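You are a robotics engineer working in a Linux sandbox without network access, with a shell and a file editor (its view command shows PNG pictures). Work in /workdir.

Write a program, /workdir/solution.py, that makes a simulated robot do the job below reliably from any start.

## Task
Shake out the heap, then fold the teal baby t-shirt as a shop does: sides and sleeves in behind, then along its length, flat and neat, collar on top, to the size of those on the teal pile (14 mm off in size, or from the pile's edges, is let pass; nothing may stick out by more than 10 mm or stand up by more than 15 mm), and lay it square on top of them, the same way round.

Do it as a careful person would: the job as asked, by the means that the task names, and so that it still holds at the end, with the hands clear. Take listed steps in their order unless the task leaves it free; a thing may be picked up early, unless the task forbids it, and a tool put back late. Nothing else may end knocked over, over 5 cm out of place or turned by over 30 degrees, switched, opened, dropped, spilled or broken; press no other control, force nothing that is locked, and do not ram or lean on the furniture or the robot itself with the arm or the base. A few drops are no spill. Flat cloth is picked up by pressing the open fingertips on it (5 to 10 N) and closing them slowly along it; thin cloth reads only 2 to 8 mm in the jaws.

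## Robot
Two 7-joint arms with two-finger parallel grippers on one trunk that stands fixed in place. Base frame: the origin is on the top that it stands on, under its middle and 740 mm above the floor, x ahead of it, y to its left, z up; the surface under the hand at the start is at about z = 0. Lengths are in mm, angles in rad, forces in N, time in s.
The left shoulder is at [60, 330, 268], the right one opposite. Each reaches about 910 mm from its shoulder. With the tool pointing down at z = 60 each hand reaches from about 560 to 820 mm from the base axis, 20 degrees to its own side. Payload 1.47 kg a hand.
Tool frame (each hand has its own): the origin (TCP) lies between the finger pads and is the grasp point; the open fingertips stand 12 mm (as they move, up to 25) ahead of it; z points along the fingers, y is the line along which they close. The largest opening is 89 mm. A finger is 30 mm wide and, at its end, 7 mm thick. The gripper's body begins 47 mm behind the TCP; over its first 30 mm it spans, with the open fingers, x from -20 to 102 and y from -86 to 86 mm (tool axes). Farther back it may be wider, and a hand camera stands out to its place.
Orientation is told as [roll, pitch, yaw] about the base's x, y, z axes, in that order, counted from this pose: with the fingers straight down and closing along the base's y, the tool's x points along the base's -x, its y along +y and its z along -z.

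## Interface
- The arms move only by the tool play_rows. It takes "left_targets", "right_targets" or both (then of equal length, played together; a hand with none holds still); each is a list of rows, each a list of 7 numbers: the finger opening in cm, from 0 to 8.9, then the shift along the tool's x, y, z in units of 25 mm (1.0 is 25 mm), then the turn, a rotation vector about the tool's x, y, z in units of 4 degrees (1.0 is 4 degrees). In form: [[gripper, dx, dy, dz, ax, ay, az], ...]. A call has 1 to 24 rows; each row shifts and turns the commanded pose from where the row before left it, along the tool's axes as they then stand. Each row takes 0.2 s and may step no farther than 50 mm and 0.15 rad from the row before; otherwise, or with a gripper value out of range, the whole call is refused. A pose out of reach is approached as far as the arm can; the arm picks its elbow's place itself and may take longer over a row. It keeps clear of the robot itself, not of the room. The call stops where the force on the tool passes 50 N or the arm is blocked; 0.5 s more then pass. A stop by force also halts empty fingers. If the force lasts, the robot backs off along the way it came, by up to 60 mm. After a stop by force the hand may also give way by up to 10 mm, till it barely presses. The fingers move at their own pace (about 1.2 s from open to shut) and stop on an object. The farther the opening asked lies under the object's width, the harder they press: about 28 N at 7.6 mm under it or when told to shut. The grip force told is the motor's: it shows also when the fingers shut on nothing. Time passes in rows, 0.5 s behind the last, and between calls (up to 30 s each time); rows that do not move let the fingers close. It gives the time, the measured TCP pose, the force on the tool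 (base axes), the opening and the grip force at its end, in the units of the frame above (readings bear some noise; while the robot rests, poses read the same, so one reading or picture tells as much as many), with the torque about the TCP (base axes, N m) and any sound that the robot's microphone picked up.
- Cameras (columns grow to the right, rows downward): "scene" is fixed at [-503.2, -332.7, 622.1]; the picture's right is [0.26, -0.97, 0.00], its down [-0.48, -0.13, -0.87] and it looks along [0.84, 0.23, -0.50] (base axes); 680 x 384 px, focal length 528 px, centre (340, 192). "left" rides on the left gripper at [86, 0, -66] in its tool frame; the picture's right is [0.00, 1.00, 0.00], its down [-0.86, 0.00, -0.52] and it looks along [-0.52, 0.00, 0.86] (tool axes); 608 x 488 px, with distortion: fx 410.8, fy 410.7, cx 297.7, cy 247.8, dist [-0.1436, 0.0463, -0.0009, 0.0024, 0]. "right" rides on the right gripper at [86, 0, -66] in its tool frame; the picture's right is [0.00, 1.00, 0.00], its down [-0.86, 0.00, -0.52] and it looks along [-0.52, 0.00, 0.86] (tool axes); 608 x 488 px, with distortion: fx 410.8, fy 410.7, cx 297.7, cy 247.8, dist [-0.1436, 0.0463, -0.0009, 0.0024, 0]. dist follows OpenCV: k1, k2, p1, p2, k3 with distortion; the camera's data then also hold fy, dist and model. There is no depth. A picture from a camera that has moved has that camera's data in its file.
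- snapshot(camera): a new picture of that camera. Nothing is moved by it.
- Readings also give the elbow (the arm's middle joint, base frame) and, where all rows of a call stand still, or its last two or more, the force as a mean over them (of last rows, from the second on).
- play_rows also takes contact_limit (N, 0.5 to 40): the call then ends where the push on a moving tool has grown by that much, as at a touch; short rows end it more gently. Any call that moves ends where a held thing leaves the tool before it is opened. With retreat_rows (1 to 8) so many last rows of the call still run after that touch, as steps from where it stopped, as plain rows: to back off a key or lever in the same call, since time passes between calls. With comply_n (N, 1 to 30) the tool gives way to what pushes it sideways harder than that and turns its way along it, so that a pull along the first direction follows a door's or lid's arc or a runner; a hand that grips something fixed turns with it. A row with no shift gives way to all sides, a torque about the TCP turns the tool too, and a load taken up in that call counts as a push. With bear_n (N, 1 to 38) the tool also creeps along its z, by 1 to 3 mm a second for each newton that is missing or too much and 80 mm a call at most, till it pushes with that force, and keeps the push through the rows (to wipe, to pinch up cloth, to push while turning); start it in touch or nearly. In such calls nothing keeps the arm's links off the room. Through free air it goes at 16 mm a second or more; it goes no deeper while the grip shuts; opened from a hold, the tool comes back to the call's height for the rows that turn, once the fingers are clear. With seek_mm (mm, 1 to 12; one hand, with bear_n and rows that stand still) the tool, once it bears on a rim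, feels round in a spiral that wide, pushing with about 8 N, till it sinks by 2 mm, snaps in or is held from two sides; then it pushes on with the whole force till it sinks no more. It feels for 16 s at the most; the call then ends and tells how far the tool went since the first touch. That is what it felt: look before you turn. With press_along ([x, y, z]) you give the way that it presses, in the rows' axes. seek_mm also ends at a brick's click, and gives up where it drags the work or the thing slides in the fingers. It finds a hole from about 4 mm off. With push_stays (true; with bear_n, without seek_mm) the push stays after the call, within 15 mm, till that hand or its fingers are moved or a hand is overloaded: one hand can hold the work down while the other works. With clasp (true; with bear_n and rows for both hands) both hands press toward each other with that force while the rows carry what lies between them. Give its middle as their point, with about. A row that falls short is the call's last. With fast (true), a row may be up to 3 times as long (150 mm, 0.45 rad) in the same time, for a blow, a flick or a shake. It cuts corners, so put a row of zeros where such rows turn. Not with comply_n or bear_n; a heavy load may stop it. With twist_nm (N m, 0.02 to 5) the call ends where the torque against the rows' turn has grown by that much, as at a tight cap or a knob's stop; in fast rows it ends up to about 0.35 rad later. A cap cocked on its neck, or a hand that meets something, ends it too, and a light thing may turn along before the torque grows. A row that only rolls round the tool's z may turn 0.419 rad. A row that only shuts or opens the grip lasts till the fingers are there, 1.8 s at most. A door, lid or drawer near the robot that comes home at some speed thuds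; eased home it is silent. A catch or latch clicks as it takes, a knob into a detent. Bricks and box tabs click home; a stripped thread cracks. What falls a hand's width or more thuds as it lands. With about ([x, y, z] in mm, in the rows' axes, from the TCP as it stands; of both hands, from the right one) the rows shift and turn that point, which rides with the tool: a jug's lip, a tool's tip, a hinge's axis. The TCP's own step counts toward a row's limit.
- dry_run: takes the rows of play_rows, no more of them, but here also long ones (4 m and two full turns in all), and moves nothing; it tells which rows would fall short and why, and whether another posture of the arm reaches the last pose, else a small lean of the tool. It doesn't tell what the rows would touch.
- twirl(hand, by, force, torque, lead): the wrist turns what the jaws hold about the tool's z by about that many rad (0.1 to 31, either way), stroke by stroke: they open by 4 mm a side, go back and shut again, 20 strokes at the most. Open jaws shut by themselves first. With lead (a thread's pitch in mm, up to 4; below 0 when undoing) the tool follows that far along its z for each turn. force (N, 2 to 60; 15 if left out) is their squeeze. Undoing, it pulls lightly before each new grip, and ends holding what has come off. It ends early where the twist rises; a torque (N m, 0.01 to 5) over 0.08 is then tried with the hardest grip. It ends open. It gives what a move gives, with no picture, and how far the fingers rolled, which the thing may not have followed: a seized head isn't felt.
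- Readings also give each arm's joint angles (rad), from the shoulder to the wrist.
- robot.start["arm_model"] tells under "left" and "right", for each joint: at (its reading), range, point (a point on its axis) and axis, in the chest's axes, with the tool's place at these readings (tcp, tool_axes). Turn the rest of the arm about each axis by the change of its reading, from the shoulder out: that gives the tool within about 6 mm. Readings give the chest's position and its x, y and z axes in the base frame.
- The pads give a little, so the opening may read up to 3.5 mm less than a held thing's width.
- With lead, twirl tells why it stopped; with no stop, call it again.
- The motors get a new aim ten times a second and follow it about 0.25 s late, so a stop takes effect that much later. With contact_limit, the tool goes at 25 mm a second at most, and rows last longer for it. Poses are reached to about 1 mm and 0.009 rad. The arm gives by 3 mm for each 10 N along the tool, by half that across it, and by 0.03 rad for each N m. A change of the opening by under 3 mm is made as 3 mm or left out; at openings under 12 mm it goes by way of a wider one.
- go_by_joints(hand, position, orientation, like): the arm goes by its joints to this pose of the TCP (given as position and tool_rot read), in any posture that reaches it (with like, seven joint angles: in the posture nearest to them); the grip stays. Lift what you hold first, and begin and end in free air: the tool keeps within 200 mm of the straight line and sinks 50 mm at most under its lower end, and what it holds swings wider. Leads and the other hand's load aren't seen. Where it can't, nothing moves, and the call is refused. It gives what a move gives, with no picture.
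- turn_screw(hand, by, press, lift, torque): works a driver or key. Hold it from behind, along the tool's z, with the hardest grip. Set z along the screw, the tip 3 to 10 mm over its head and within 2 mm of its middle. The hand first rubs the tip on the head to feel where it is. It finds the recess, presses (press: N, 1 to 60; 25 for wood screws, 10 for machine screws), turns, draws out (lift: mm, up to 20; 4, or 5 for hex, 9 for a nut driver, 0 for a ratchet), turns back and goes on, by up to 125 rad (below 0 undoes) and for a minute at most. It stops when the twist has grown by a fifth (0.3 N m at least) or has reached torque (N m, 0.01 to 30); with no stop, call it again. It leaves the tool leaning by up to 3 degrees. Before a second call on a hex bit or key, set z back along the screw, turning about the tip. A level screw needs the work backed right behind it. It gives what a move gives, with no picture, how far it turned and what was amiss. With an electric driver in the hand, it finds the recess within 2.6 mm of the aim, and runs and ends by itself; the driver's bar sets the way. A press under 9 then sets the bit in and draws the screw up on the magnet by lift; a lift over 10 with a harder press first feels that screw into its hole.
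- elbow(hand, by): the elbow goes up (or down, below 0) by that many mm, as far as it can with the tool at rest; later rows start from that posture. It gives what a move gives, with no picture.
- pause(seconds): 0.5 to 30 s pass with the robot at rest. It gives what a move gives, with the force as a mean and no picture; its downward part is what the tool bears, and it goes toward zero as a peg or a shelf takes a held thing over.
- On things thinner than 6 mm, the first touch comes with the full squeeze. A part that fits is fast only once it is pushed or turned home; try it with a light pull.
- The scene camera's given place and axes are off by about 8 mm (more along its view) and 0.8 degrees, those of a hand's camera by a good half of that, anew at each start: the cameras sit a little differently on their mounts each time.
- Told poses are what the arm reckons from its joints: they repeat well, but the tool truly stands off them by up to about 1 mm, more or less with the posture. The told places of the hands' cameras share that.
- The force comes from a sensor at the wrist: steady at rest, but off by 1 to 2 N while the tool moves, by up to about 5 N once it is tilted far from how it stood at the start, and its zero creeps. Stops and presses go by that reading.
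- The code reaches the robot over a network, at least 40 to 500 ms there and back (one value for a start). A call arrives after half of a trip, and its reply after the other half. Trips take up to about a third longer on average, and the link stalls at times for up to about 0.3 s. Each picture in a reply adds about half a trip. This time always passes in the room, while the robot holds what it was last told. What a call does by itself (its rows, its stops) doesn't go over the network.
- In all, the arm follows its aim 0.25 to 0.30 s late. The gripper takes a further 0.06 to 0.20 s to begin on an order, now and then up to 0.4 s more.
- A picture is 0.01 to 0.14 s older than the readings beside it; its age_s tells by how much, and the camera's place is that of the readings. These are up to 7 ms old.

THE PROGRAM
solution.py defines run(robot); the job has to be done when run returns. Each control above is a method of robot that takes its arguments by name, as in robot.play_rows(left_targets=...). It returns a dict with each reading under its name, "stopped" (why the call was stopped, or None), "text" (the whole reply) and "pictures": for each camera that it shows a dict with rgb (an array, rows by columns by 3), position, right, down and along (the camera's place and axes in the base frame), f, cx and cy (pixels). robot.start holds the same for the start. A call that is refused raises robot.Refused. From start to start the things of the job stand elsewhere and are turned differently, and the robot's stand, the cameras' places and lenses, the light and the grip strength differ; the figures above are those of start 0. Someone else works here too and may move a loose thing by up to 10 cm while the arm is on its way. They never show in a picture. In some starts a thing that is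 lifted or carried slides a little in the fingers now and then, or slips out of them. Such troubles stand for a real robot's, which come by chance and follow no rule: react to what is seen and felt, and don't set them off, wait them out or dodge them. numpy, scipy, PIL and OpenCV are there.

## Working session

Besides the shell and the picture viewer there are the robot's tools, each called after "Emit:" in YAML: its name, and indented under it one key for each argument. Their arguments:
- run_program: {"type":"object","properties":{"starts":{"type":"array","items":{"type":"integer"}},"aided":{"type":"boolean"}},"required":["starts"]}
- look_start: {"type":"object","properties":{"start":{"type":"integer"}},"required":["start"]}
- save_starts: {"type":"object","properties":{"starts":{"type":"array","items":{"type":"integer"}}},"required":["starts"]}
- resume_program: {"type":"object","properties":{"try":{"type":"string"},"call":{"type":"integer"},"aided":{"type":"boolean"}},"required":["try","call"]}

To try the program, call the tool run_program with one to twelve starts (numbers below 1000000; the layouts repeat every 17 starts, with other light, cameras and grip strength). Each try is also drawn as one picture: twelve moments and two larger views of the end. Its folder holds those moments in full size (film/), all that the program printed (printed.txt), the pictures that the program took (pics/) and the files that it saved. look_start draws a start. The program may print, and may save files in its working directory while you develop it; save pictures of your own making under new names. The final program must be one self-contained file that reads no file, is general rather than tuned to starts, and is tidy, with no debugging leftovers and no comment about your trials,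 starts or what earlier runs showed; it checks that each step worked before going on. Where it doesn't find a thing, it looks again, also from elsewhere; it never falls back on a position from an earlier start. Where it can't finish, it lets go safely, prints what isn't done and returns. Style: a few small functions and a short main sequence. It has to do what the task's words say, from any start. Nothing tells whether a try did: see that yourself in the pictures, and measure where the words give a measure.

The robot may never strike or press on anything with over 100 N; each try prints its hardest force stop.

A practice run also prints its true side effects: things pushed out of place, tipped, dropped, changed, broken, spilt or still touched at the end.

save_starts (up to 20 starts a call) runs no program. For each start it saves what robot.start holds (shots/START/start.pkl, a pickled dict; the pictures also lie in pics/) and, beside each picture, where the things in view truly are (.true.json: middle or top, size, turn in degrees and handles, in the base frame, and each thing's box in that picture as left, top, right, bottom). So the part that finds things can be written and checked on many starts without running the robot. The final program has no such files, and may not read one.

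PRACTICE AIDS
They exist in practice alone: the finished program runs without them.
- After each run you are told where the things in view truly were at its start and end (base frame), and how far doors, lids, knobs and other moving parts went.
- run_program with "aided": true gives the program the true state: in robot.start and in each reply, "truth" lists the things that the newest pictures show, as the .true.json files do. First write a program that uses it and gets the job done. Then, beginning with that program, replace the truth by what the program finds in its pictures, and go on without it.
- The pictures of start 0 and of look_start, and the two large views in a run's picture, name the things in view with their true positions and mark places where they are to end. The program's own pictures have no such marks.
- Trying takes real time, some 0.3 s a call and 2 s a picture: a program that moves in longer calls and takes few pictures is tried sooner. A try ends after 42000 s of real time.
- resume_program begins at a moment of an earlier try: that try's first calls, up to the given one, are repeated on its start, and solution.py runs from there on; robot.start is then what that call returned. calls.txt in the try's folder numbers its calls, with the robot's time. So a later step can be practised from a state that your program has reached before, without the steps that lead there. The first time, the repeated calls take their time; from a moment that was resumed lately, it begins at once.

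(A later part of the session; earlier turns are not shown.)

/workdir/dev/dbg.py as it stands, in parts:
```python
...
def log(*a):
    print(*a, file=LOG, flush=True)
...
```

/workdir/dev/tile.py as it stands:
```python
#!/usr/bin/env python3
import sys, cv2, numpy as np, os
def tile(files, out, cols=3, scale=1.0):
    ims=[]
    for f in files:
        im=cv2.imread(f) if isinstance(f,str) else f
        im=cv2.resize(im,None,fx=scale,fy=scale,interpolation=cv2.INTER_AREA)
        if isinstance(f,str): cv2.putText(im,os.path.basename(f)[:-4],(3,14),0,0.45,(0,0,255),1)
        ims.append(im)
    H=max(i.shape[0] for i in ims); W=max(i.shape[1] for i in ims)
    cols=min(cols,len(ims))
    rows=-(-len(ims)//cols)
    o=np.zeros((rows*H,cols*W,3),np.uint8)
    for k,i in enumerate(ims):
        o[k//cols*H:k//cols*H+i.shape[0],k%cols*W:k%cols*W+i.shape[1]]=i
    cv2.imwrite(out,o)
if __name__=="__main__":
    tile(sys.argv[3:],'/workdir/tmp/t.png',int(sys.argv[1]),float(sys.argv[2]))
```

```bash
cd /workdir; grep -v "  mv" runs/027_start14/log.txt | cut -c1-230 | sed 's/chest axes.*//'; for s in 7 9; do grep -E "SB|REFUSED|VARIANT" runs/027_start$s/log.txt | cut -c1-200; done
```

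```text
VARIANT 1
RESET left [-0.27 -0.84 -0.18  2.38 -0.13  1.6  -0.39] -> [-0.55 -0.82 -0.02  2.38 -0.01  1.58 -0.56] dt 1.8 [0.6 0.  0.1] t angles: [-0.384, -0.834, -0.113, 2.386, -0.086, 1.583, -0.459] right_elbow: [-110.9, -267.1, 502.8] chest
RESET right [-0.38 -0.83 -0.11  2.39 -0.09  1.58 -0.46] -> [-0.55 -0.83 -0.02  2.39 -0.01  1.58 -0.55] dt 1.0 [ 0.3  0.2 -0.4] nt angles: [-0.546, -0.826, -0.016, 2.386, -0.014, 1.578, -0.553] right_elbow: [-94.0, -237.0, 505.0] c
J [-0.5 -0.7 -0.  -0.  -0.6] [-0.7 -1.1 -0.6 -0.2 -1. ]
ELBOW right [-0.7  -1.08 -0.56  2.63 -0.2   1.33 -1.  ] -> [-1.24 -0.9  -0.2   2.63  0.19  1.33 -1.41] dt 1.3 [-0.1  0.3 -0.1]  right_elbow: [-13.1, -147.1, 490.8] right hand out of reach, approached as far as the arm can: row 1 c
J [-0.6 -0.8 -0.  -0.  -0.6] [-1.3 -0.9 -0.2  0.2 -1.5]
J [-0.5 -0.7 -0.  -0.  -0.6] [-1.2 -0.9 -0.2  0.2 -1.4]
J [-0.5 -0.7 -0.  -0.  -0.6] [-0.7 -1.6  0.3  0.7 -0.1]
J [-0.6 -0.8 -0.  -0.  -0.6] [-0.7 -1.6  0.3  0.7 -0.1]
J [ 0.3  0.3  1.  -0.4  0.5] [-1.1 -0.9  0.3  0.2 -0.9]
ELBOW left [ 0.33  0.35  1.03  2.03 -0.37  0.96  0.54] -> [ 0.48  0.28  0.85  2.04 -0.26  0.93  0.46] dt 1.0 [0.3 0.  0. ] joint angles: [-1.063, -0.873, 0.286, 2.372, 0.22, 1.621, -0.871] right_elbow: [-20.0, -155.1, 495.0] chest
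J [ 0.3 -0.3  0.6  0.2 -0.7] [-1.1 -0.9  0.3  0.2 -0.9]
ELBOW left [ 0.29 -0.32  0.58  1.68  0.18  1.72 -0.7 ] -> [ 0.29 -0.32  0.58  1.68  0.18  1.72 -0.7 ] dt 0.9 [-0.1 -0.2  0.3] oint angles: [-1.063, -0.876, 0.283, 2.377, 0.216, 1.618, -0.873] right_elbow: [-20.8, -154.0, 493.9] ch
J [ 0.4 -0.8  0.3  0.2 -1.1] [-1.1 -0.9  0.3  0.2 -0.9]
J [-0.1 -1.   0.8  0.5  0.6] [-1.1 -0.9  0.3  0.2 -0.9]
ELBOW left [-0.13 -0.97  0.79  1.93  0.46  1.65  0.62] -> [ 0.88 -0.49  0.37  1.96 -0.16  1.53  1.21] dt 1.7 [ 0.8 -0.1 -0.6] gles: [-1.063, -0.876, 0.283, 2.377, 0.216, 1.618, -0.873] right_elbow: [-21.1, -154.1, 494.1] chest pos
J [ 1.1 -1.  -0.5 -0.5 -0.7] [-0.1 -1.1  1.   0.9 -1.2]
ELBOW left [ 1.14 -0.96 -0.54  2.91 -0.52  1.22 -0.69] -> [ 0.74 -0.86 -0.16  2.93 -0.2   1.1  -0.97] dt 1.2 [0.5 0.1 0.6] oint angles: [-0.059, -1.138, 0.97, 2.772, 0.869, 1.368, -1.182] right_elbow: [-190.9, -272.1, 417.9] chest
ELBOW right [-0.06 -1.14  0.97  2.77  0.87  1.37 -1.18] -> [ 0.92 -0.66  0.07  2.85  0.06  0.96 -0.48] dt 1.7 [ 0.5 -0.4 -0.5] elbow: [-26.1, -438.1, 532.0] right hand out of reach, approached as far as the arm can: row 1 chest po
J [ 0.8 -0.8 -0.1 -0.  -0.8] [ 0.9 -0.8 -0.1 -0.1 -0.8]
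J [ 0.7 -0.3 -0.3 -0.1 -1. ] [ 0.8 -0.3 -0.4 -0.1 -1. ]
J [ 0.7 -0.4 -0.2 -0.1 -1. ] [ 0.8 -0.4 -0.3 -0.1 -1. ]
J [ 0.5 -0.6  0.6  0.   1. ] [ 0.1 -0.9 -0.4 -0.3 -0.2]
ELBOW left [ 0.49 -0.61  0.61  1.96  0.03  1.51  1.04] -> [ 0.87 -0.49  0.37  1.96 -0.15  1.52  1.22] dt 1.2 [0.3 0.3 0. ] nt angles: [0.108, -0.925, -0.389, 2.367, -0.304, 1.656, -0.162] right_elbow: [-142.0, -372.0, 483.0] chest
J [ 0.7 -0.8  0.3  0.3  2.1] [ 0.3 -0.8  0.8  0.6  1.8]
ELBOW right [ 0.28 -0.82  0.75  2.79  0.59  1.1   1.85] -> [ 0.73 -0.65  0.32  2.82  0.23  0.96  2.14] dt 1.3 [-0.2 -0.8 -0.3]  right_elbow: [-54.0, -410.1, 530.7] right hand out of reach, approached as far as the arm can: row 1 c
J [ 0.6 -0.6  0.2  0.1  2. ] [ 0.6 -0.6  0.1  0.1  2.1]
J [ 0.4 -0.1  0.1  0.   1.9] [ 0.5 -0.1  0.   0.   1.9]
J [ 0.4 -0.2  0.1  0.   1.8] [ 0.5 -0.2  0.1  0.   1.9]
J [ 0.9 -0.5  0.4 -0.2  1.2] [ 0.4 -1.1 -0.5 -0.5  0.1]
ELBOW right [ 0.43 -1.06 -0.52  2.35 -0.45  1.76  0.05] -> [-0.2  -0.85 -0.22  2.38 -0.17  1.6  -0.36] dt 1.4 [ 0.6  0.1 -0.6] right_elbow: [-124.9, -304.9, 499.0] right hand out of reach, approached as far as the arm can: row 1 c
J [ 0.4 -0.2  0.2  0.   2.1] [-0.3 -0.3  0.8  0.2  1.9]
ELBOW right [-0.3  -0.32  0.77  2.12  0.23  1.26  1.94] -> [-0.04 -0.26  0.55  2.12  0.14  1.25  2.01] dt 1.1 [ 0.4 -0.8  0. ] ] right_elbow: [29.0, -301.2, 563.0] right hand out of reach, approached as far as the arm can: row 1 c
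J [ 0.4 -0.1  0.2  0.   2.1] [-0.  -0.1  0.6  0.1  2.1]
ELBOW right [-0.04 -0.1   0.61  2.37  0.08  0.85  2.08] -> [-0.04 -0.1   0.61  2.37  0.08  0.85  2.08] dt 0.9 [0.4 0.5 0. ] ] right_elbow: [75.0, -301.0, 564.0] right hand out of reach, approached as far as the arm can: row 1 ches
J [ 0.5 -0.6  0.2  0.1  2.3] [ 0.1 -0.6  0.4  0.2  2.1]
ELBOW right [ 0.12 -0.65  0.42  1.95  0.25  1.78  2.09] -> [ 0.34 -0.59  0.31  1.95  0.17  1.76  2.2 ] dt 1.1 [ 0.1  0.1 -0.3]  right_elbow: [-61.1, -355.0, 538.9] right hand out of reach, approached as far as the arm can: row 1 c
J [ 0.8 -1.   0.6  0.5  2.5] [ 0.7 -1.1  0.7  0.6  2.4]
ELBOW left [ 0.83 -1.01  0.58  2.92  0.53  1.19  2.52] -> [ 1.4  -0.87  0.    2.96  0.    1.06  2.97] dt 1.4 [ 0.7 -0.2 -0.1] joint angles: [0.695, -1.091, 0.703, 2.913, 0.641, 1.271, 2.421] right_elbow: [-147.0, -458.9, 438.9] ch
ELBOW right [ 0.7  -1.09  0.7   2.91  0.64  1.27  2.42] -> [ 1.25 -0.88  0.16  2.96  0.14  1.07  2.86] dt 1.3 [ 0.8 -0.1 -0.5] _elbow: [-9.0, -511.1, 494.1] right hand out of reach, approached as far as the arm can: row 1 chest po
J [ 1.6 -0.4 -0.1 -0.4  1.5] [ 1.1 -1.4 -0.6 -0.7  0.5]
ELBOW right [ 1.07 -1.42 -0.58  2.28 -0.7   2.13  0.55] -> [-0.24 -0.84 -0.2   2.38 -0.15  1.6  -0.38] dt 2.0 [1.1 0.9 0. ] right_elbow: [-122.0, -296.2, 501.0] right hand out of reach, approached as far as the arm can: row 1 ches
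J [ 1.4 -0.9  0.   0.   2.7] [ 0.3 -1.6  1.   1.   1.9]
ELBOW right [ 0.26 -1.61  0.99  2.83  1.02  1.78  1.87] -> [ 1.08 -0.9   0.42  2.92  0.37  1.1   2.52] dt 1.6 [0.7 1.2 0.3] angles: [1.077, -0.901, 0.424, 2.923, 0.372, 1.098, 2.517] right_elbow: [-54.0, -495.9, 487.8] chest posit
J [ 1.3 -0.6 -0.3 -0.1  2.3] [ 0.8 -0.6  0.   0.   2.1]
J [ 1.3 -0.1 -0.7 -0.1  2. ] [ 0.7 -0.1 -0.2 -0.   1.9]
ELBOW left [ 1.26 -0.14 -0.68  2.4  -0.11  0.85  1.96] -> [ 1.26 -0.14 -0.68  2.4  -0.11  0.85  1.96] dt 0.8 [-0.1 -0.4 -0.3] _joint angles: [0.726, -0.105, -0.155, 2.396, -0.021, 0.85, 1.894] right_elbow: [81.0, -322.0, 565.0] ch
J [ 1.3 -0.3 -0.6 -0.2  2. ] [ 0.7 -0.2 -0.1 -0.   1.9]
ELBOW left [ 1.26 -0.3  -0.61  2.14 -0.18  1.25  2.04] -> [ 1.26 -0.3  -0.61  2.14 -0.18  1.25  2.04] dt 0.9 [-0.1 -0.1 -0.3] _joint angles: [0.71, -0.246, -0.127, 2.147, -0.033, 1.239, 1.908] right_elbow: [48.0, -349.0, 565.0] ch
J [ 1.6 -0.4 -0.2 -0.4  1.5] [ 0.6 -1.1 -0.6 -0.5  0.2]
ELBOW right [ 0.59 -1.14 -0.56  2.34 -0.52  1.84  0.18] -> [-0.14 -0.87 -0.25  2.38 -0.19  1.61 -0.32] dt 1.5 [0.  0.5 0.1] right_elbow: [-130.0, -315.1, 497.0] right hand out of reach, approached as far as the arm can: row 1 ches
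J [ 1.2 -0.3 -0.6 -0.2  2.3] [-0.2 -0.3  0.7  0.2  1.9]
ELBOW left [ 1.21 -0.31 -0.57  2.15 -0.18  1.25  2.31] -> [ 1.21 -0.31 -0.57  2.15 -0.18  1.25  2.31] dt 0.9 [ 0.7 -0.9  0.3] t_joint angles: [-0.243, -0.312, 0.721, 2.126, 0.213, 1.26, 1.941] right_elbow: [17.0, -284.0, 559.0] ch
ELBOW right [-0.24 -0.31  0.72  2.13  0.21  1.26  1.94] -> [ 0.12 -0.25  0.41  2.13  0.1   1.24  2.04] dt 1.2 [ 0.4 -0.4  0. ] ] right_elbow: [31.9, -312.1, 564.1] right hand out of reach, approached as far as the arm can: row 1 c
J [ 1.2 -0.1 -0.6 -0.1  2.2] [ 0.1 -0.1  0.5  0.1  2.1]
ELBOW left [ 1.17 -0.14 -0.6   2.41 -0.11  0.85  2.24] -> [ 1.17 -0.14 -0.6   2.41 -0.11  0.85  2.24] dt 0.9 [ 0.6 -0.9  0.1] t_joint angles: [0.115, -0.099, 0.454, 2.379, 0.056, 0.853, 2.084] right_elbow: [75.1, -305.0, 564.1] ch
ELBOW right [ 0.12 -0.1   0.45  2.38  0.06  0.85  2.08] -> [ 0.12 -0.1   0.45  2.38  0.06  0.85  2.08] dt 0.9 [0.4 0.5 0.6] ] right_elbow: [75.1, -305.0, 564.1] right hand out of reach, approached as far as the arm can: row 1 ches
J [ 1.3 -0.6 -0.3 -0.1  2.6] [ 0.2 -0.6  0.4  0.2  2.2]
J [ 1.2 -0.9  0.1  0.1  2.8] [ 0.6 -1.1  0.7  0.7  2.3]
ELBOW right [ 0.6  -1.12  0.74  2.9   0.68  1.3   2.34] -> [ 1.3  -0.87  0.06  2.95  0.06  1.06  2.88] dt 1.5 [-0.1  0.3 -0.2] t_elbow: [7.0, -511.9, 497.0] right hand out of reach, approached as far as the arm can: row 1 chest po
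J [ 1.5 -0.4 -0.1 -0.4  1.4] [ 1.1 -1.5 -0.6 -0.7  0.6]
ELBOW right [ 1.13 -1.46 -0.57  2.27 -0.72  2.17  0.6 ] -> [-0.25 -0.85 -0.19  2.38 -0.14  1.6  -0.39] dt 2.0 [0.7 1.5 0.3] right_elbow: [-122.0, -294.0, 500.9] right hand out of reach, approached as far as the arm can: row 1 ches
J [ 1.1 -1.2 -0.5 -0.6  0.5] [-0.2 -0.8 -0.2 -0.1 -0.4]
ELBOW left [ 1.11 -1.2  -0.51  1.96 -0.61  2.23  0.5 ] -> [-0.45 -0.72 -0.06  2.05 -0.04  1.8  -0.51] dt 2.1 [ 1.  -0.1  0.4] s: [-0.246, -0.846, -0.195, 2.381, -0.147, 1.595, -0.386] right_elbow: [-122.1, -294.9, 500.9] chest pos
J [-0.3 -0.8  0.5  0.4  0.2] [ 0.9 -0.1  0.5  0.  -1.8]
ELBOW left [-0.34 -0.79  0.51  1.97  0.37  1.87  0.17] -> [ 0.19 -0.65  0.27  1.99  0.17  1.78  0.46] dt 1.3 [0.9 0.3 0.8] t_joint angles: [0.937, -0.073, 0.476, 1.967, 0.04, 1.241, -1.759] right_elbow: [55.1, -296.1, 564.0] chest
ELBOW right [ 0.94 -0.07  0.48  1.97  0.04  1.24 -1.76] -> [ 0.94 -0.07  0.48  1.96  0.04  1.24 -1.76] dt 0.9 [ 1.6 -0.1 -0.8] ] right_elbow: [55.1, -296.1, 564.0] right hand out of reach, approached as far as the arm can: row 1 c
J [ 0.3 -0.7  0.4  0.3  0.4] [ 0.9  0.1  0.5 -0.  -1.7]
ELBOW left [ 0.25 -0.66  0.42  2.81  0.31  0.97  0.43] -> [ 0.41 -0.62  0.26  2.81  0.19  0.94  0.53] dt 0.9 [ 0.2 -0.2 -0.5] _joint angles: [0.941, 0.068, 0.497, 2.208, -0.038, 0.874, -1.696] right_elbow: [79.0, -262.0, 557.0] ch
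ELBOW right [ 0.94  0.07  0.5   2.21 -0.04  0.87 -1.7 ] -> [ 0.94  0.07  0.5   2.21 -0.04  0.87 -1.7 ] dt 0.9 [0.8 0.3 0.2] ] right_elbow: [79.0, -262.0, 557.0] right hand out of reach, approached as far as the arm can: row 1 ches
J [ 0.4 -0.6  0.3  0.2  0.6] [ 0.9  0.   0.5 -0.  -1.7]
ELBOW right [ 0.93  0.02  0.5   2.26 -0.01  0.86 -1.72] -> [ 0.93  0.02  0.5   2.26 -0.01  0.86 -1.72] dt 0.9 [ 0.3  0.4 -0.2] ] right_elbow: [71.1, -273.1, 559.9] right hand out of reach, approached as far as the arm can: row 1 c
J [ 0.4 -0.3  0.5  0.2  0.8] [ 0.9 -0.1  0.5  0.1 -1.8]
ELBOW left [ 0.44 -0.3   0.48  2.55  0.18  0.86  0.8 ] -> [ 0.44 -0.29  0.48  2.55  0.18  0.86  0.8 ] dt 0.9 [0.3 1.6 0. ] ht_joint angles: [0.925, -0.133, 0.482, 2.41, 0.086, 0.85, -1.812] right_elbow: [45.0, -309.0, 565.1] chest
ELBOW right [ 0.92 -0.13  0.48  2.41  0.09  0.85 -1.81] -> [ 0.92 -0.13  0.48  2.41  0.09  0.85 -1.81] dt 0.8 [-0.1  1.  -0.6] ] right_elbow: [45.0, -309.0, 565.1] right hand out of reach, approached as far as the arm can: row 1 c
VARIANT 2
RESET left [-0.02 -0.89 -0.32  2.37 -0.25  1.63 -0.24] -> [-0.55 -0.82 -0.02  2.38 -0.01  1.58 -0.56] dt 2.1 [ 1.  -0.2  0.5] nt angles: [0.325, -1.002, -0.482, 2.353, -0.403, 1.724, -0.014] right_elbow: [-141.9, -424.0, 465.0] ch
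RESET right [ 0.32 -1.   -0.48  2.35 -0.4   1.72 -0.01] -> [-0.55 -0.82 -0.01  2.38 -0.01  1.58 -0.56] dt 2.0 [ 1.   1.  -0.3] int angles: [-0.548, -0.817, -0.01, 2.381, -0.012, 1.585, -0.559] right_elbow: [-92.0, -237.9, 506.7] c
J [-0.5 -0.7 -0.  -0.  -0.6] [-0.7 -1.1 -0.6 -0.2 -1. ]
J [-0.6 -0.8 -0.  -0.  -0.6] [-0.7 -1.1 -0.6 -0.2 -1. ]
J [-0.5 -0.7 -0.  -0.  -0.6] [-0.7 -1.1 -0.6 -0.2 -1. ]
J [-0.5 -0.7 -0.  -0.  -0.6] [-0.3 -1.4  0.5  0.6  0.3]
J [-0.6 -0.8 -0.  -0.  -0.6] [-0.3 -1.4  0.5  0.6  0.2]
J [ 0.3  0.3  1.  -0.4  0.5] [-0.5 -0.8 -0.  -0.  -0.6]
J [ 0.1 -0.4  0.7  0.2 -0.8] [-0.5 -0.8 -0.  -0.  -0.6]
J [ 0.2 -0.8  0.4  0.4 -1.2] [-0.5 -0.8 -0.  -0.  -0.6]
J [-0.2 -1.1  0.8  0.6  0.5] [-0.5 -0.8 -0.  -0.  -0.6]
RESET left [-0.24 -1.07  0.78  1.92  0.56  1.7   0.53] -> [ 1.45 -0.44 -0.03  1.94 -0.36  1.59  1.42] dt 2.6 [-0.  -0.6 -1.1] int angles: [-0.545, -0.827, -0.024, 2.386, -0.014, 1.58, -0.562] right_elbow: [-95.1, -238.0, 505.0] ch
J [ 1.5 -1.2 -0.8 -0.8 -0.4] [ 0.3 -0.8  0.7  0.5 -0.9]
J [ 1.7 -1.  -0.5 -0.4 -0.3] [ 0.2 -0.8  0.3  0.2 -1.1]
J [ 1.8 -0.8 -1.2 -0.8 -0.4] [ 0.1 -0.3  0.3  0.1 -1.2]
J [ 1.8 -0.8 -0.9 -0.7 -0.5] [ 0.1 -0.4  0.3  0.1 -1.2]
J [ 1.5 -0.4 -0.1 -0.4  1.4] [-0.5 -0.8 -0.1 -0.  -0.5]
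J [ 1.2 -0.8 -0.2 -0.2  2.4] [-0.2 -1.3  1.1  1.   1.5]
J [ 1.2 -0.6 -0.2 -0.1  2.3] [-0.5 -0.9  0.6  0.5  1.5]
J [ 1.2 -0.1 -0.6 -0.1  2. ] [-0.9 -0.6  1.4  0.7  1.3]
J [ 1.1 -0.3 -0.5 -0.1  2. ] [-0.8 -0.7  1.1  0.6  1.4]
J [ 1.5 -0.4 -0.1 -0.4  1.4] [-0.6 -0.8  0.   0.  -0.6]
J [ 1.1 -0.3 -0.5 -0.1  2.2] [-0.9 -0.7  1.1  0.6  1.6]
J [ 1.1 -0.1 -0.5 -0.1  2.2] [-1.  -0.7  1.4  0.8  1.5]
J [ 1.2 -0.6 -0.2 -0.1  2.6] [-0.5 -0.9  0.6  0.5  1.7]
J [ 1.2 -0.9  0.2  0.2  2.8] [ 0.3 -1.5  0.9  0.9  2.1]
J [ 1.4 -0.4 -0.  -0.4  1.4] [-0.1 -0.9 -0.3 -0.2 -0.3]
J [ 1.3 -0.9  0.2  0.1  2.6] [ 0.4 -1.4  1.   0.9  2. ]
J [ 1.1 -0.6 -0.2 -0.1  2.3] [-0.1 -0.7  0.5  0.4  1.7]
J [ 1.1 -0.1 -0.5 -0.1  1.9] [-0.4 -0.2  1.   0.2  1.7]
J [ 1.1 -0.3 -0.5 -0.1  2. ] [-0.4 -0.4  0.8  0.3  1.6]
J [ 1.5 -0.4 -0.  -0.4  1.4] [-0.3 -0.8 -0.2 -0.1 -0.4]
J [ 1.  -0.3 -0.4 -0.1  2.2] [-0.5 -0.4  0.9  0.3  1.9]
J [ 1.  -0.1 -0.4 -0.1  2.2] [-0.5 -0.2  1.1  0.2  2. ]
J [ 1.1 -0.6 -0.2 -0.1  2.5] [-0.2 -0.8  0.6  0.4  1.9]
J [ 1.2 -0.9  0.1  0.1  2.8] [ 0.3 -1.4  0.9  0.9  2.1]
J [ 1.5 -0.4 -0.  -0.4  1.4] [-0.  -0.9 -0.3 -0.2 -0.3]
J [ 1.1 -1.2 -0.5 -0.6  0.5] [-0.  -0.9 -0.3 -0.2 -0.3]
J [ 1.4 -0.7 -0.4 -0.2  1. ] [ 1.2 -0.1  0.2  0.  -1.7]
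J [ 1.3 -0.7 -0.6 -0.5  1.1] [ 1.2  0.1  0.2 -0.  -1.7]
J [ 1.3 -0.7 -0.6 -0.4  1.1] [ 1.2  0.   0.2 -0.  -1.7]
J [ 1.5 -0.3 -0.6 -0.2  1.1] [ 1.2 -0.1  0.2  0.  -1.8]
VARIANT 1
VARIANT 2
VARIANT 1
VARIANT 2
```

```bash
cd /workdir; python3 - <<'E'
import sys,glob,cv2
sys.path.insert(0,'dev'); from tile import tile
L=[(0,5),(0,8),(14,5),(6,5),(9,5),(4,6),(4,7),(4,9),(5,5),(5,6),(16,6),(16,7),(12,6),(12,7),(16,10),(4,5),(3,5),(1,5),(7,6),(0,7)]
ims=[]
for s,k in L:
    f=glob.glob(f'runs/026_start{s}/o{k:02d}*.png')[0]
    im=cv2.imread(f)[60:460,20:500].copy(); cv2.putText(im,f's{s} {k}',(3,20),0,0.7,(0,0,255),2); ims.append(im)
tile(ims,'/workdir/tmp/t.png',5,0.7)
E
```

```text
(no output)
```

View /workdir/tmp/t.png

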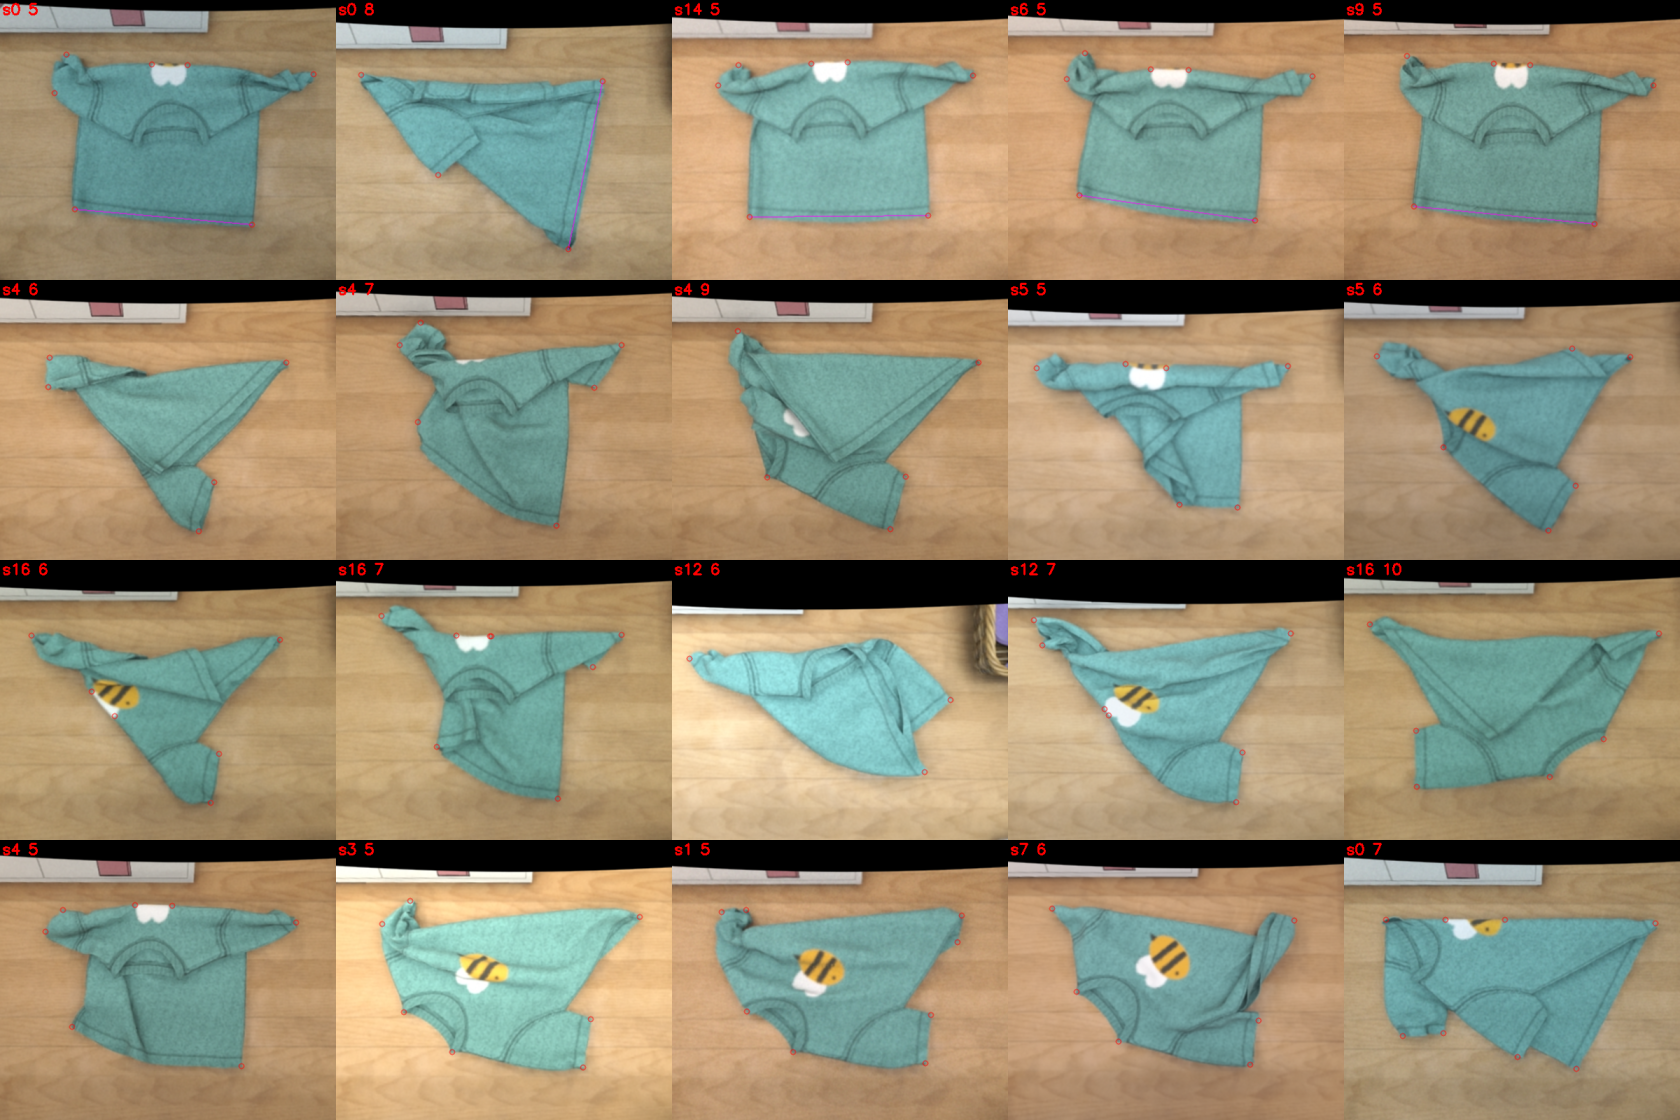

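```bash
cd /workdir
cd dev; cat t_hem2.py data.py ed.py
```

```text
exec(open('/workdir/dev/data.py').read())
rows=[]
if not os.path.exists('/workdir/tmp/cl.pkl') or len(sys.argv)>1:
    D=[]
    for pat in sys.argv[1:] or ['019*','021*','022*']: D+=load(pat)
    C=[]
    for name,pic,c,z,T in D:
        if z!=2 or not T: continue
        cl=cloth_of(pic,c,z)
        if cl.area<30000: continue
        cl.view=None;cl.mask=None
        C.append((name,cl.__dict__,np.array(T['own_corners'])[:,:2],T['lies_open']))
    pickle.dump(C,open('/workdir/tmp/cl.pkl','wb'))
C=pickle.load(open('/workdir/tmp/cl.pkl','rb'))
for name,d,oc,op in C:
    cl=Cloth.__new__(Cloth); cl.__dict__=d
    dist=[norm(cl.outline-p).min() for p in oc[:2]]
    L=norm(oc[0]-oc[1])
    cands=[]
    for (i,_,ti),(j,_,tj) in permutations(cl.corners(),2):
        pl=(i+np.arange((j-i)%len(cl.outline)+1))%len(cl.outline)
        e=cl.outline[pl]-cl.outline[i]; l=norm(e[-1]); b=np.abs(e@across(unit(e[-1]))).max()
        if b<40 and 0.7<l/HEM<1.12 and cl.stitched[pl].mean()>0.55:
            ends=cl.outline[[i,j]]
            err=min(norm(ends-oc[:2]).max(),norm(ends-oc[1::-1]).max())
            cands.append((round(cl.stitched[pl].mean(),2),round(l/HEM,2),int(b),int(ti),int(tj),'ERR%d'%err if err>30 else 'ok'))
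    h=cl.hem(); herr=None if h is None else int(min(norm(h-oc[:2]).max(),norm(h-oc[1::-1]).max()))
    good=max(dist)<20 and L>185
    if (good and h is None) or (herr or 0)>30 or (not good and any(c[0]>0.7 and c[2]<30 for c in cands)):
        print(name,'area',cl.area//1000,'L',int(L),'d',np.round(dist).astype(int),'found',herr,[tuple(map(lambda v:v if isinstance(v,str) else float(v),c)) for c in sorted(cands,reverse=True)[:2]])
print(len(C))
import pickle,sys,time,glob,os
exec(''.join(open(f).read() for f in sorted(glob.glob('/workdir/dev/p[1-8]_*.py'))))
sys.path.insert(0,'/workdir/dev')
from tile import tile
np.set_printoptions(precision=2,suppress=True,linewidth=200)
def load(pat):
    out=[]
    for f in sorted(glob.glob(f'/workdir/runs/{pat}/finds.pkl')):
        for k,(pic,c,z,T) in enumerate(pickle.load(open(f,'rb'))):
            out.append((f.split('/')[-2].replace('_start','s')+'.%d'%(k+1),pic,c,z,T))
    return out
def cloth_of(pic,c,z):
    v=TopView(pic,c,z,(280,280))
    return min([Cloth(v,k) for k in outlines(grow(grow(v.teal,2),-2))],key=lambda k:norm(k.centre-c))
def show(im):
    return np.ascontiguousarray(im.transpose(1,0,2)[::-1,::-1])
def sub(path, old, new):
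    path='/workdir/dev/'+path
    s=open(path).read(); assert old in s,(path,old); open(path,'w').write(s.replace(old,new))
def between(path, a, b, new):
    path='/workdir/dev/'+path
    s=open(path).read(); i=s.index(a); j=s.index(b,i) if b else len(s); open(path,'w').write(s[:i]+new+s[j:])
```

```bash
cd /workdir/dev; python3 t_hem2.py '019*' '021*' '022*' '026*' | cut -c1-170
```

```text
019s1.8 area 82 L 249 d [3 4] found None []
019s6.7 area 42 L 172 d [ 1 16] found 32 [(0.95, 0.84, 10.0, 74.0, 86.0, 'ERR32')]
019s6.8 area 58 L 221 d [3 3] found None []
021s0.6 area 77 L 217 d [1 1] found None [(0.81, 0.97, 6.0, 103.0, 119.0, 'ok')]
021s3.6 area 75 L 236 d [2 1] found None [(1.0, 0.97, 6.0, 97.0, 126.0, 'ok')]
021s4.6 area 61 L 23 d [22  4] found None [(0.79, 0.83, 8.0, 38.0, 120.0, 'ERR102'), (0.78, 1.08, 10.0, 87.0, 120.0, 'ERR155')]
021s4.8 area 63 L 6 d [3 2] found None [(0.94, 0.82, 12.0, 52.0, 121.0, 'ERR103'), (0.86, 1.12, 34.0, 86.0, 121.0, 'ERR177')]
021s6.6 area 75 L 204 d [1 1] found None [(0.88, 0.99, 3.0, 90.0, 122.0, 'ok')]
021s7.4 area 32 L 79 d [6 9] found None [(0.8, 0.71, 21.0, 36.0, 108.0, 'ERR327')]
021s8.4 area 34 L 26 d [8 8] found None [(0.8, 0.76, 22.0, 44.0, 87.0, 'ERR327')]
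021s8.9 area 47 L 35 d [ 1 35] found None [(0.93, 0.9, 19.0, 92.0, 68.0, 'ERR120')]
022s0.6 area 47 L 25 d [ 1 11] found None [(0.87, 0.87, 18.0, 88.0, 93.0, 'ERR113')]
022s0.7 area 47 L 59 d [ 3 11] found None [(0.71, 0.8, 17.0, 85.0, 100.0, 'ERR91')]
022s0.8 area 41 L 75 d [1 6] found None [(0.74, 0.74, 7.0, 56.0, 69.0, 'ERR315')]
022s1.6 area 51 L 53 d [ 1 11] found None [(1.0, 0.96, 29.0, 78.0, 85.0, 'ERR100'), (0.69, 0.77, 28.0, 97.0, 68.0, 'ERR321')]
022s1.9 area 39 L 21 d [ 1 18] found None [(0.94, 0.71, 19.0, 87.0, 40.0, 'ERR95')]
022s1.10 area 47 L 22 d [ 1 20] found None [(0.84, 0.89, 23.0, 107.0, 74.0, 'ERR124'), (0.56, 0.7, 26.0, 86.0, 64.0, 'ERR314')]
022s5.7 area 60 L 22 d [18  2] found None [(0.86, 1.03, 20.0, 75.0, 119.0, 'ERR141')]
022s6.5 area 45 L 197 d [1 0] found None [(0.67, 0.92, 16.0, 65.0, 92.0, 'ok')]
022s7.5 area 55 L 185 d [ 1 14] found 37 [(0.95, 0.88, 7.0, 76.0, 83.0, 'ERR37'), (0.57, 0.92, 20.0, 115.0, 67.0, 'ERR207')]
022s8.5 area 54 L 190 d [ 1 15] found 33 [(0.85, 0.88, 9.0, 66.0, 82.0, 'ERR33'), (0.59, 0.93, 30.0, 124.0, 70.0, 'ERR221')]
022s8.9 area 76 L 177 d [ 1 14] found 22 [(0.98, 0.76, 3.0, 91.0, 81.0, 'ok')]
022s8.10 area 54 L 243 d [1 1] found None [(0.99, 0.99, 4.0, 78.0, 126.0, 'ok')]
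026s0.4 area 35 L 157 d [ 0 26] found None [(0.83, 0.73, 14.0, 42.0, 56.0, 'ERR215')]
026s0.7 area 58 L 219 d [2 3] found None [(0.94, 0.94, 3.0, 82.0, 115.0, 'ok')]
026s16.7 area 44 L 145 d [ 3 50] found None [(0.92, 0.74, 20.0, 53.0, 86.0, 'ERR60')]
026s16.9 area 60 L 225 d [3 2] found None [(0.89, 0.95, 7.0, 121.0, 74.0, 'ok')]
026s3.10 area 80 L 231 d [10  3] found None []
026s4.7 area 48 L 223 d [ 4 11] found None [(0.83, 0.98, 35.0, 38.0, 85.0, 'ok')]
026s7.4 area 38 L 150 d [ 2 38] found 110 [(0.83, 0.84, 10.0, 70.0, 58.0, 'ERR110'), (0.66, 0.78, 32.0, 58.0, 48.0, 'ERR206')]
026s8.9 area 56 L 215 d [1 1] found None [(0.88, 0.9, 5.0, 78.0, 115.0, 'ok')]
222
```

```bash
cd /workdir; sed -n 38,75p runs/026_start9/calls.txt | tr '\n' ';'; echo; python3 - <<'E'
import re,glob
for f in sorted(glob.glob('/workdir/runs/026_start*/log.txt')):
    last=0;out=[]
    for l in open(f):
        m=re.match(r'  mv t=([\d.]+)',l)
        if m:
            t=float(m[1]); c=re.findall(r'([lr]) cmd\[([^\]]*)\]',l)
            if c and all(int(v.split(',')[2])<30 and int(v.split(',')[5])==0 for h,v in c): out.append('%.0f(%s)'%(t-last,'/'.join(v.split(',')[3].strip() for h,v in sorted(c))))
            last=t
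    print(f.split('/')[-2],*out)
E
```

```text
38 63.6 s play_rows;39 63.9 s snapshot;40 67.3 s play_rows;41 72.6 s play_rows;42 75.9 s play_rows;43 78.8 s play_rows;44 81.9 s play_rows;45 84.2 s play_rows;46 85.7 s play_rows;47 86.9 s play_rows;48 89.4 s play_rows;49 91.1 s play_rows;50 91.2 s snapshot;51 94.1 s play_rows;52 109.2 s play_rows;53 112.0 s play_rows;54 115.0 s play_rows;55 118.7 s play_rows;56 120.2 s play_rows;57 121.7 s play_rows;58 123.0 s play_rows;59 125.7 s play_rows;60 127.4 s play_rows;61 127.5 s snapshot;62 130.5 s play_rows;63 131.6 s play_rows;64 146.0 s play_rows;65 148.9 s play_rows;66 154.3 s play_rows;67 155.8 s play_rows;68 157.1 s play_rows;69 159.9 s play_rows;70 160.1 s snapshot;71 165.0 s play_rows;72 166.1 s play_rows;
026_start0 5(120) 10(251/281) 10(250/100) 10(150/330) 10(54/234) 9(154/184) 14(271/91) 10(254/104)
026_start1 6(123) 5(94/274) 10(54/234) 10(244/94) 6(285) 20(83/263) 10(264/114) 10(270/90)
026_start12 5(119) 6(87/267) 10(32/102) 6(64/244) 6(314) 10(100/280) 11(250/100) 10(123)
026_start14 5(122) 10(82/262) 10(256/106) 10(270/90) 10(253/103) 6(271/91) 4(181/361)
026_start16 5(123) 10(87/267) 10(14/264) 11(47/227) 14(41) 14(100/280) 16(66/246) 19(123/303)
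026_start3 5(120) 19(98/278) 14(53/233) 11(244/94) 10(256/106) 10(255/105) 11(259/109) 10(255/105)
026_start4 5(118) 9(82/262) 10(52/232) 10(42/222) 5(268) 10(91/271) 14(4/254) 10(244/94)
026_start5 6(120) 14(81/261) 10(55/235) 10(7/257) 11(250/100) 10(270/90) 11(256/106) 5(72)
026_start6 5(126) 10(85/265) 10(247/97) 15(269/89)
026_start7 6(122) 15(197/87) 10(46/226) 10(51/231)
026_start8 6(123) 10(85/265) 10(255/105) 15(271/91) 10(254/104) 14(150/330) 14(55/235) 10(154/184)
026_start9 5(119) 5(85/265) 15(249/99) 14(269/89)
```

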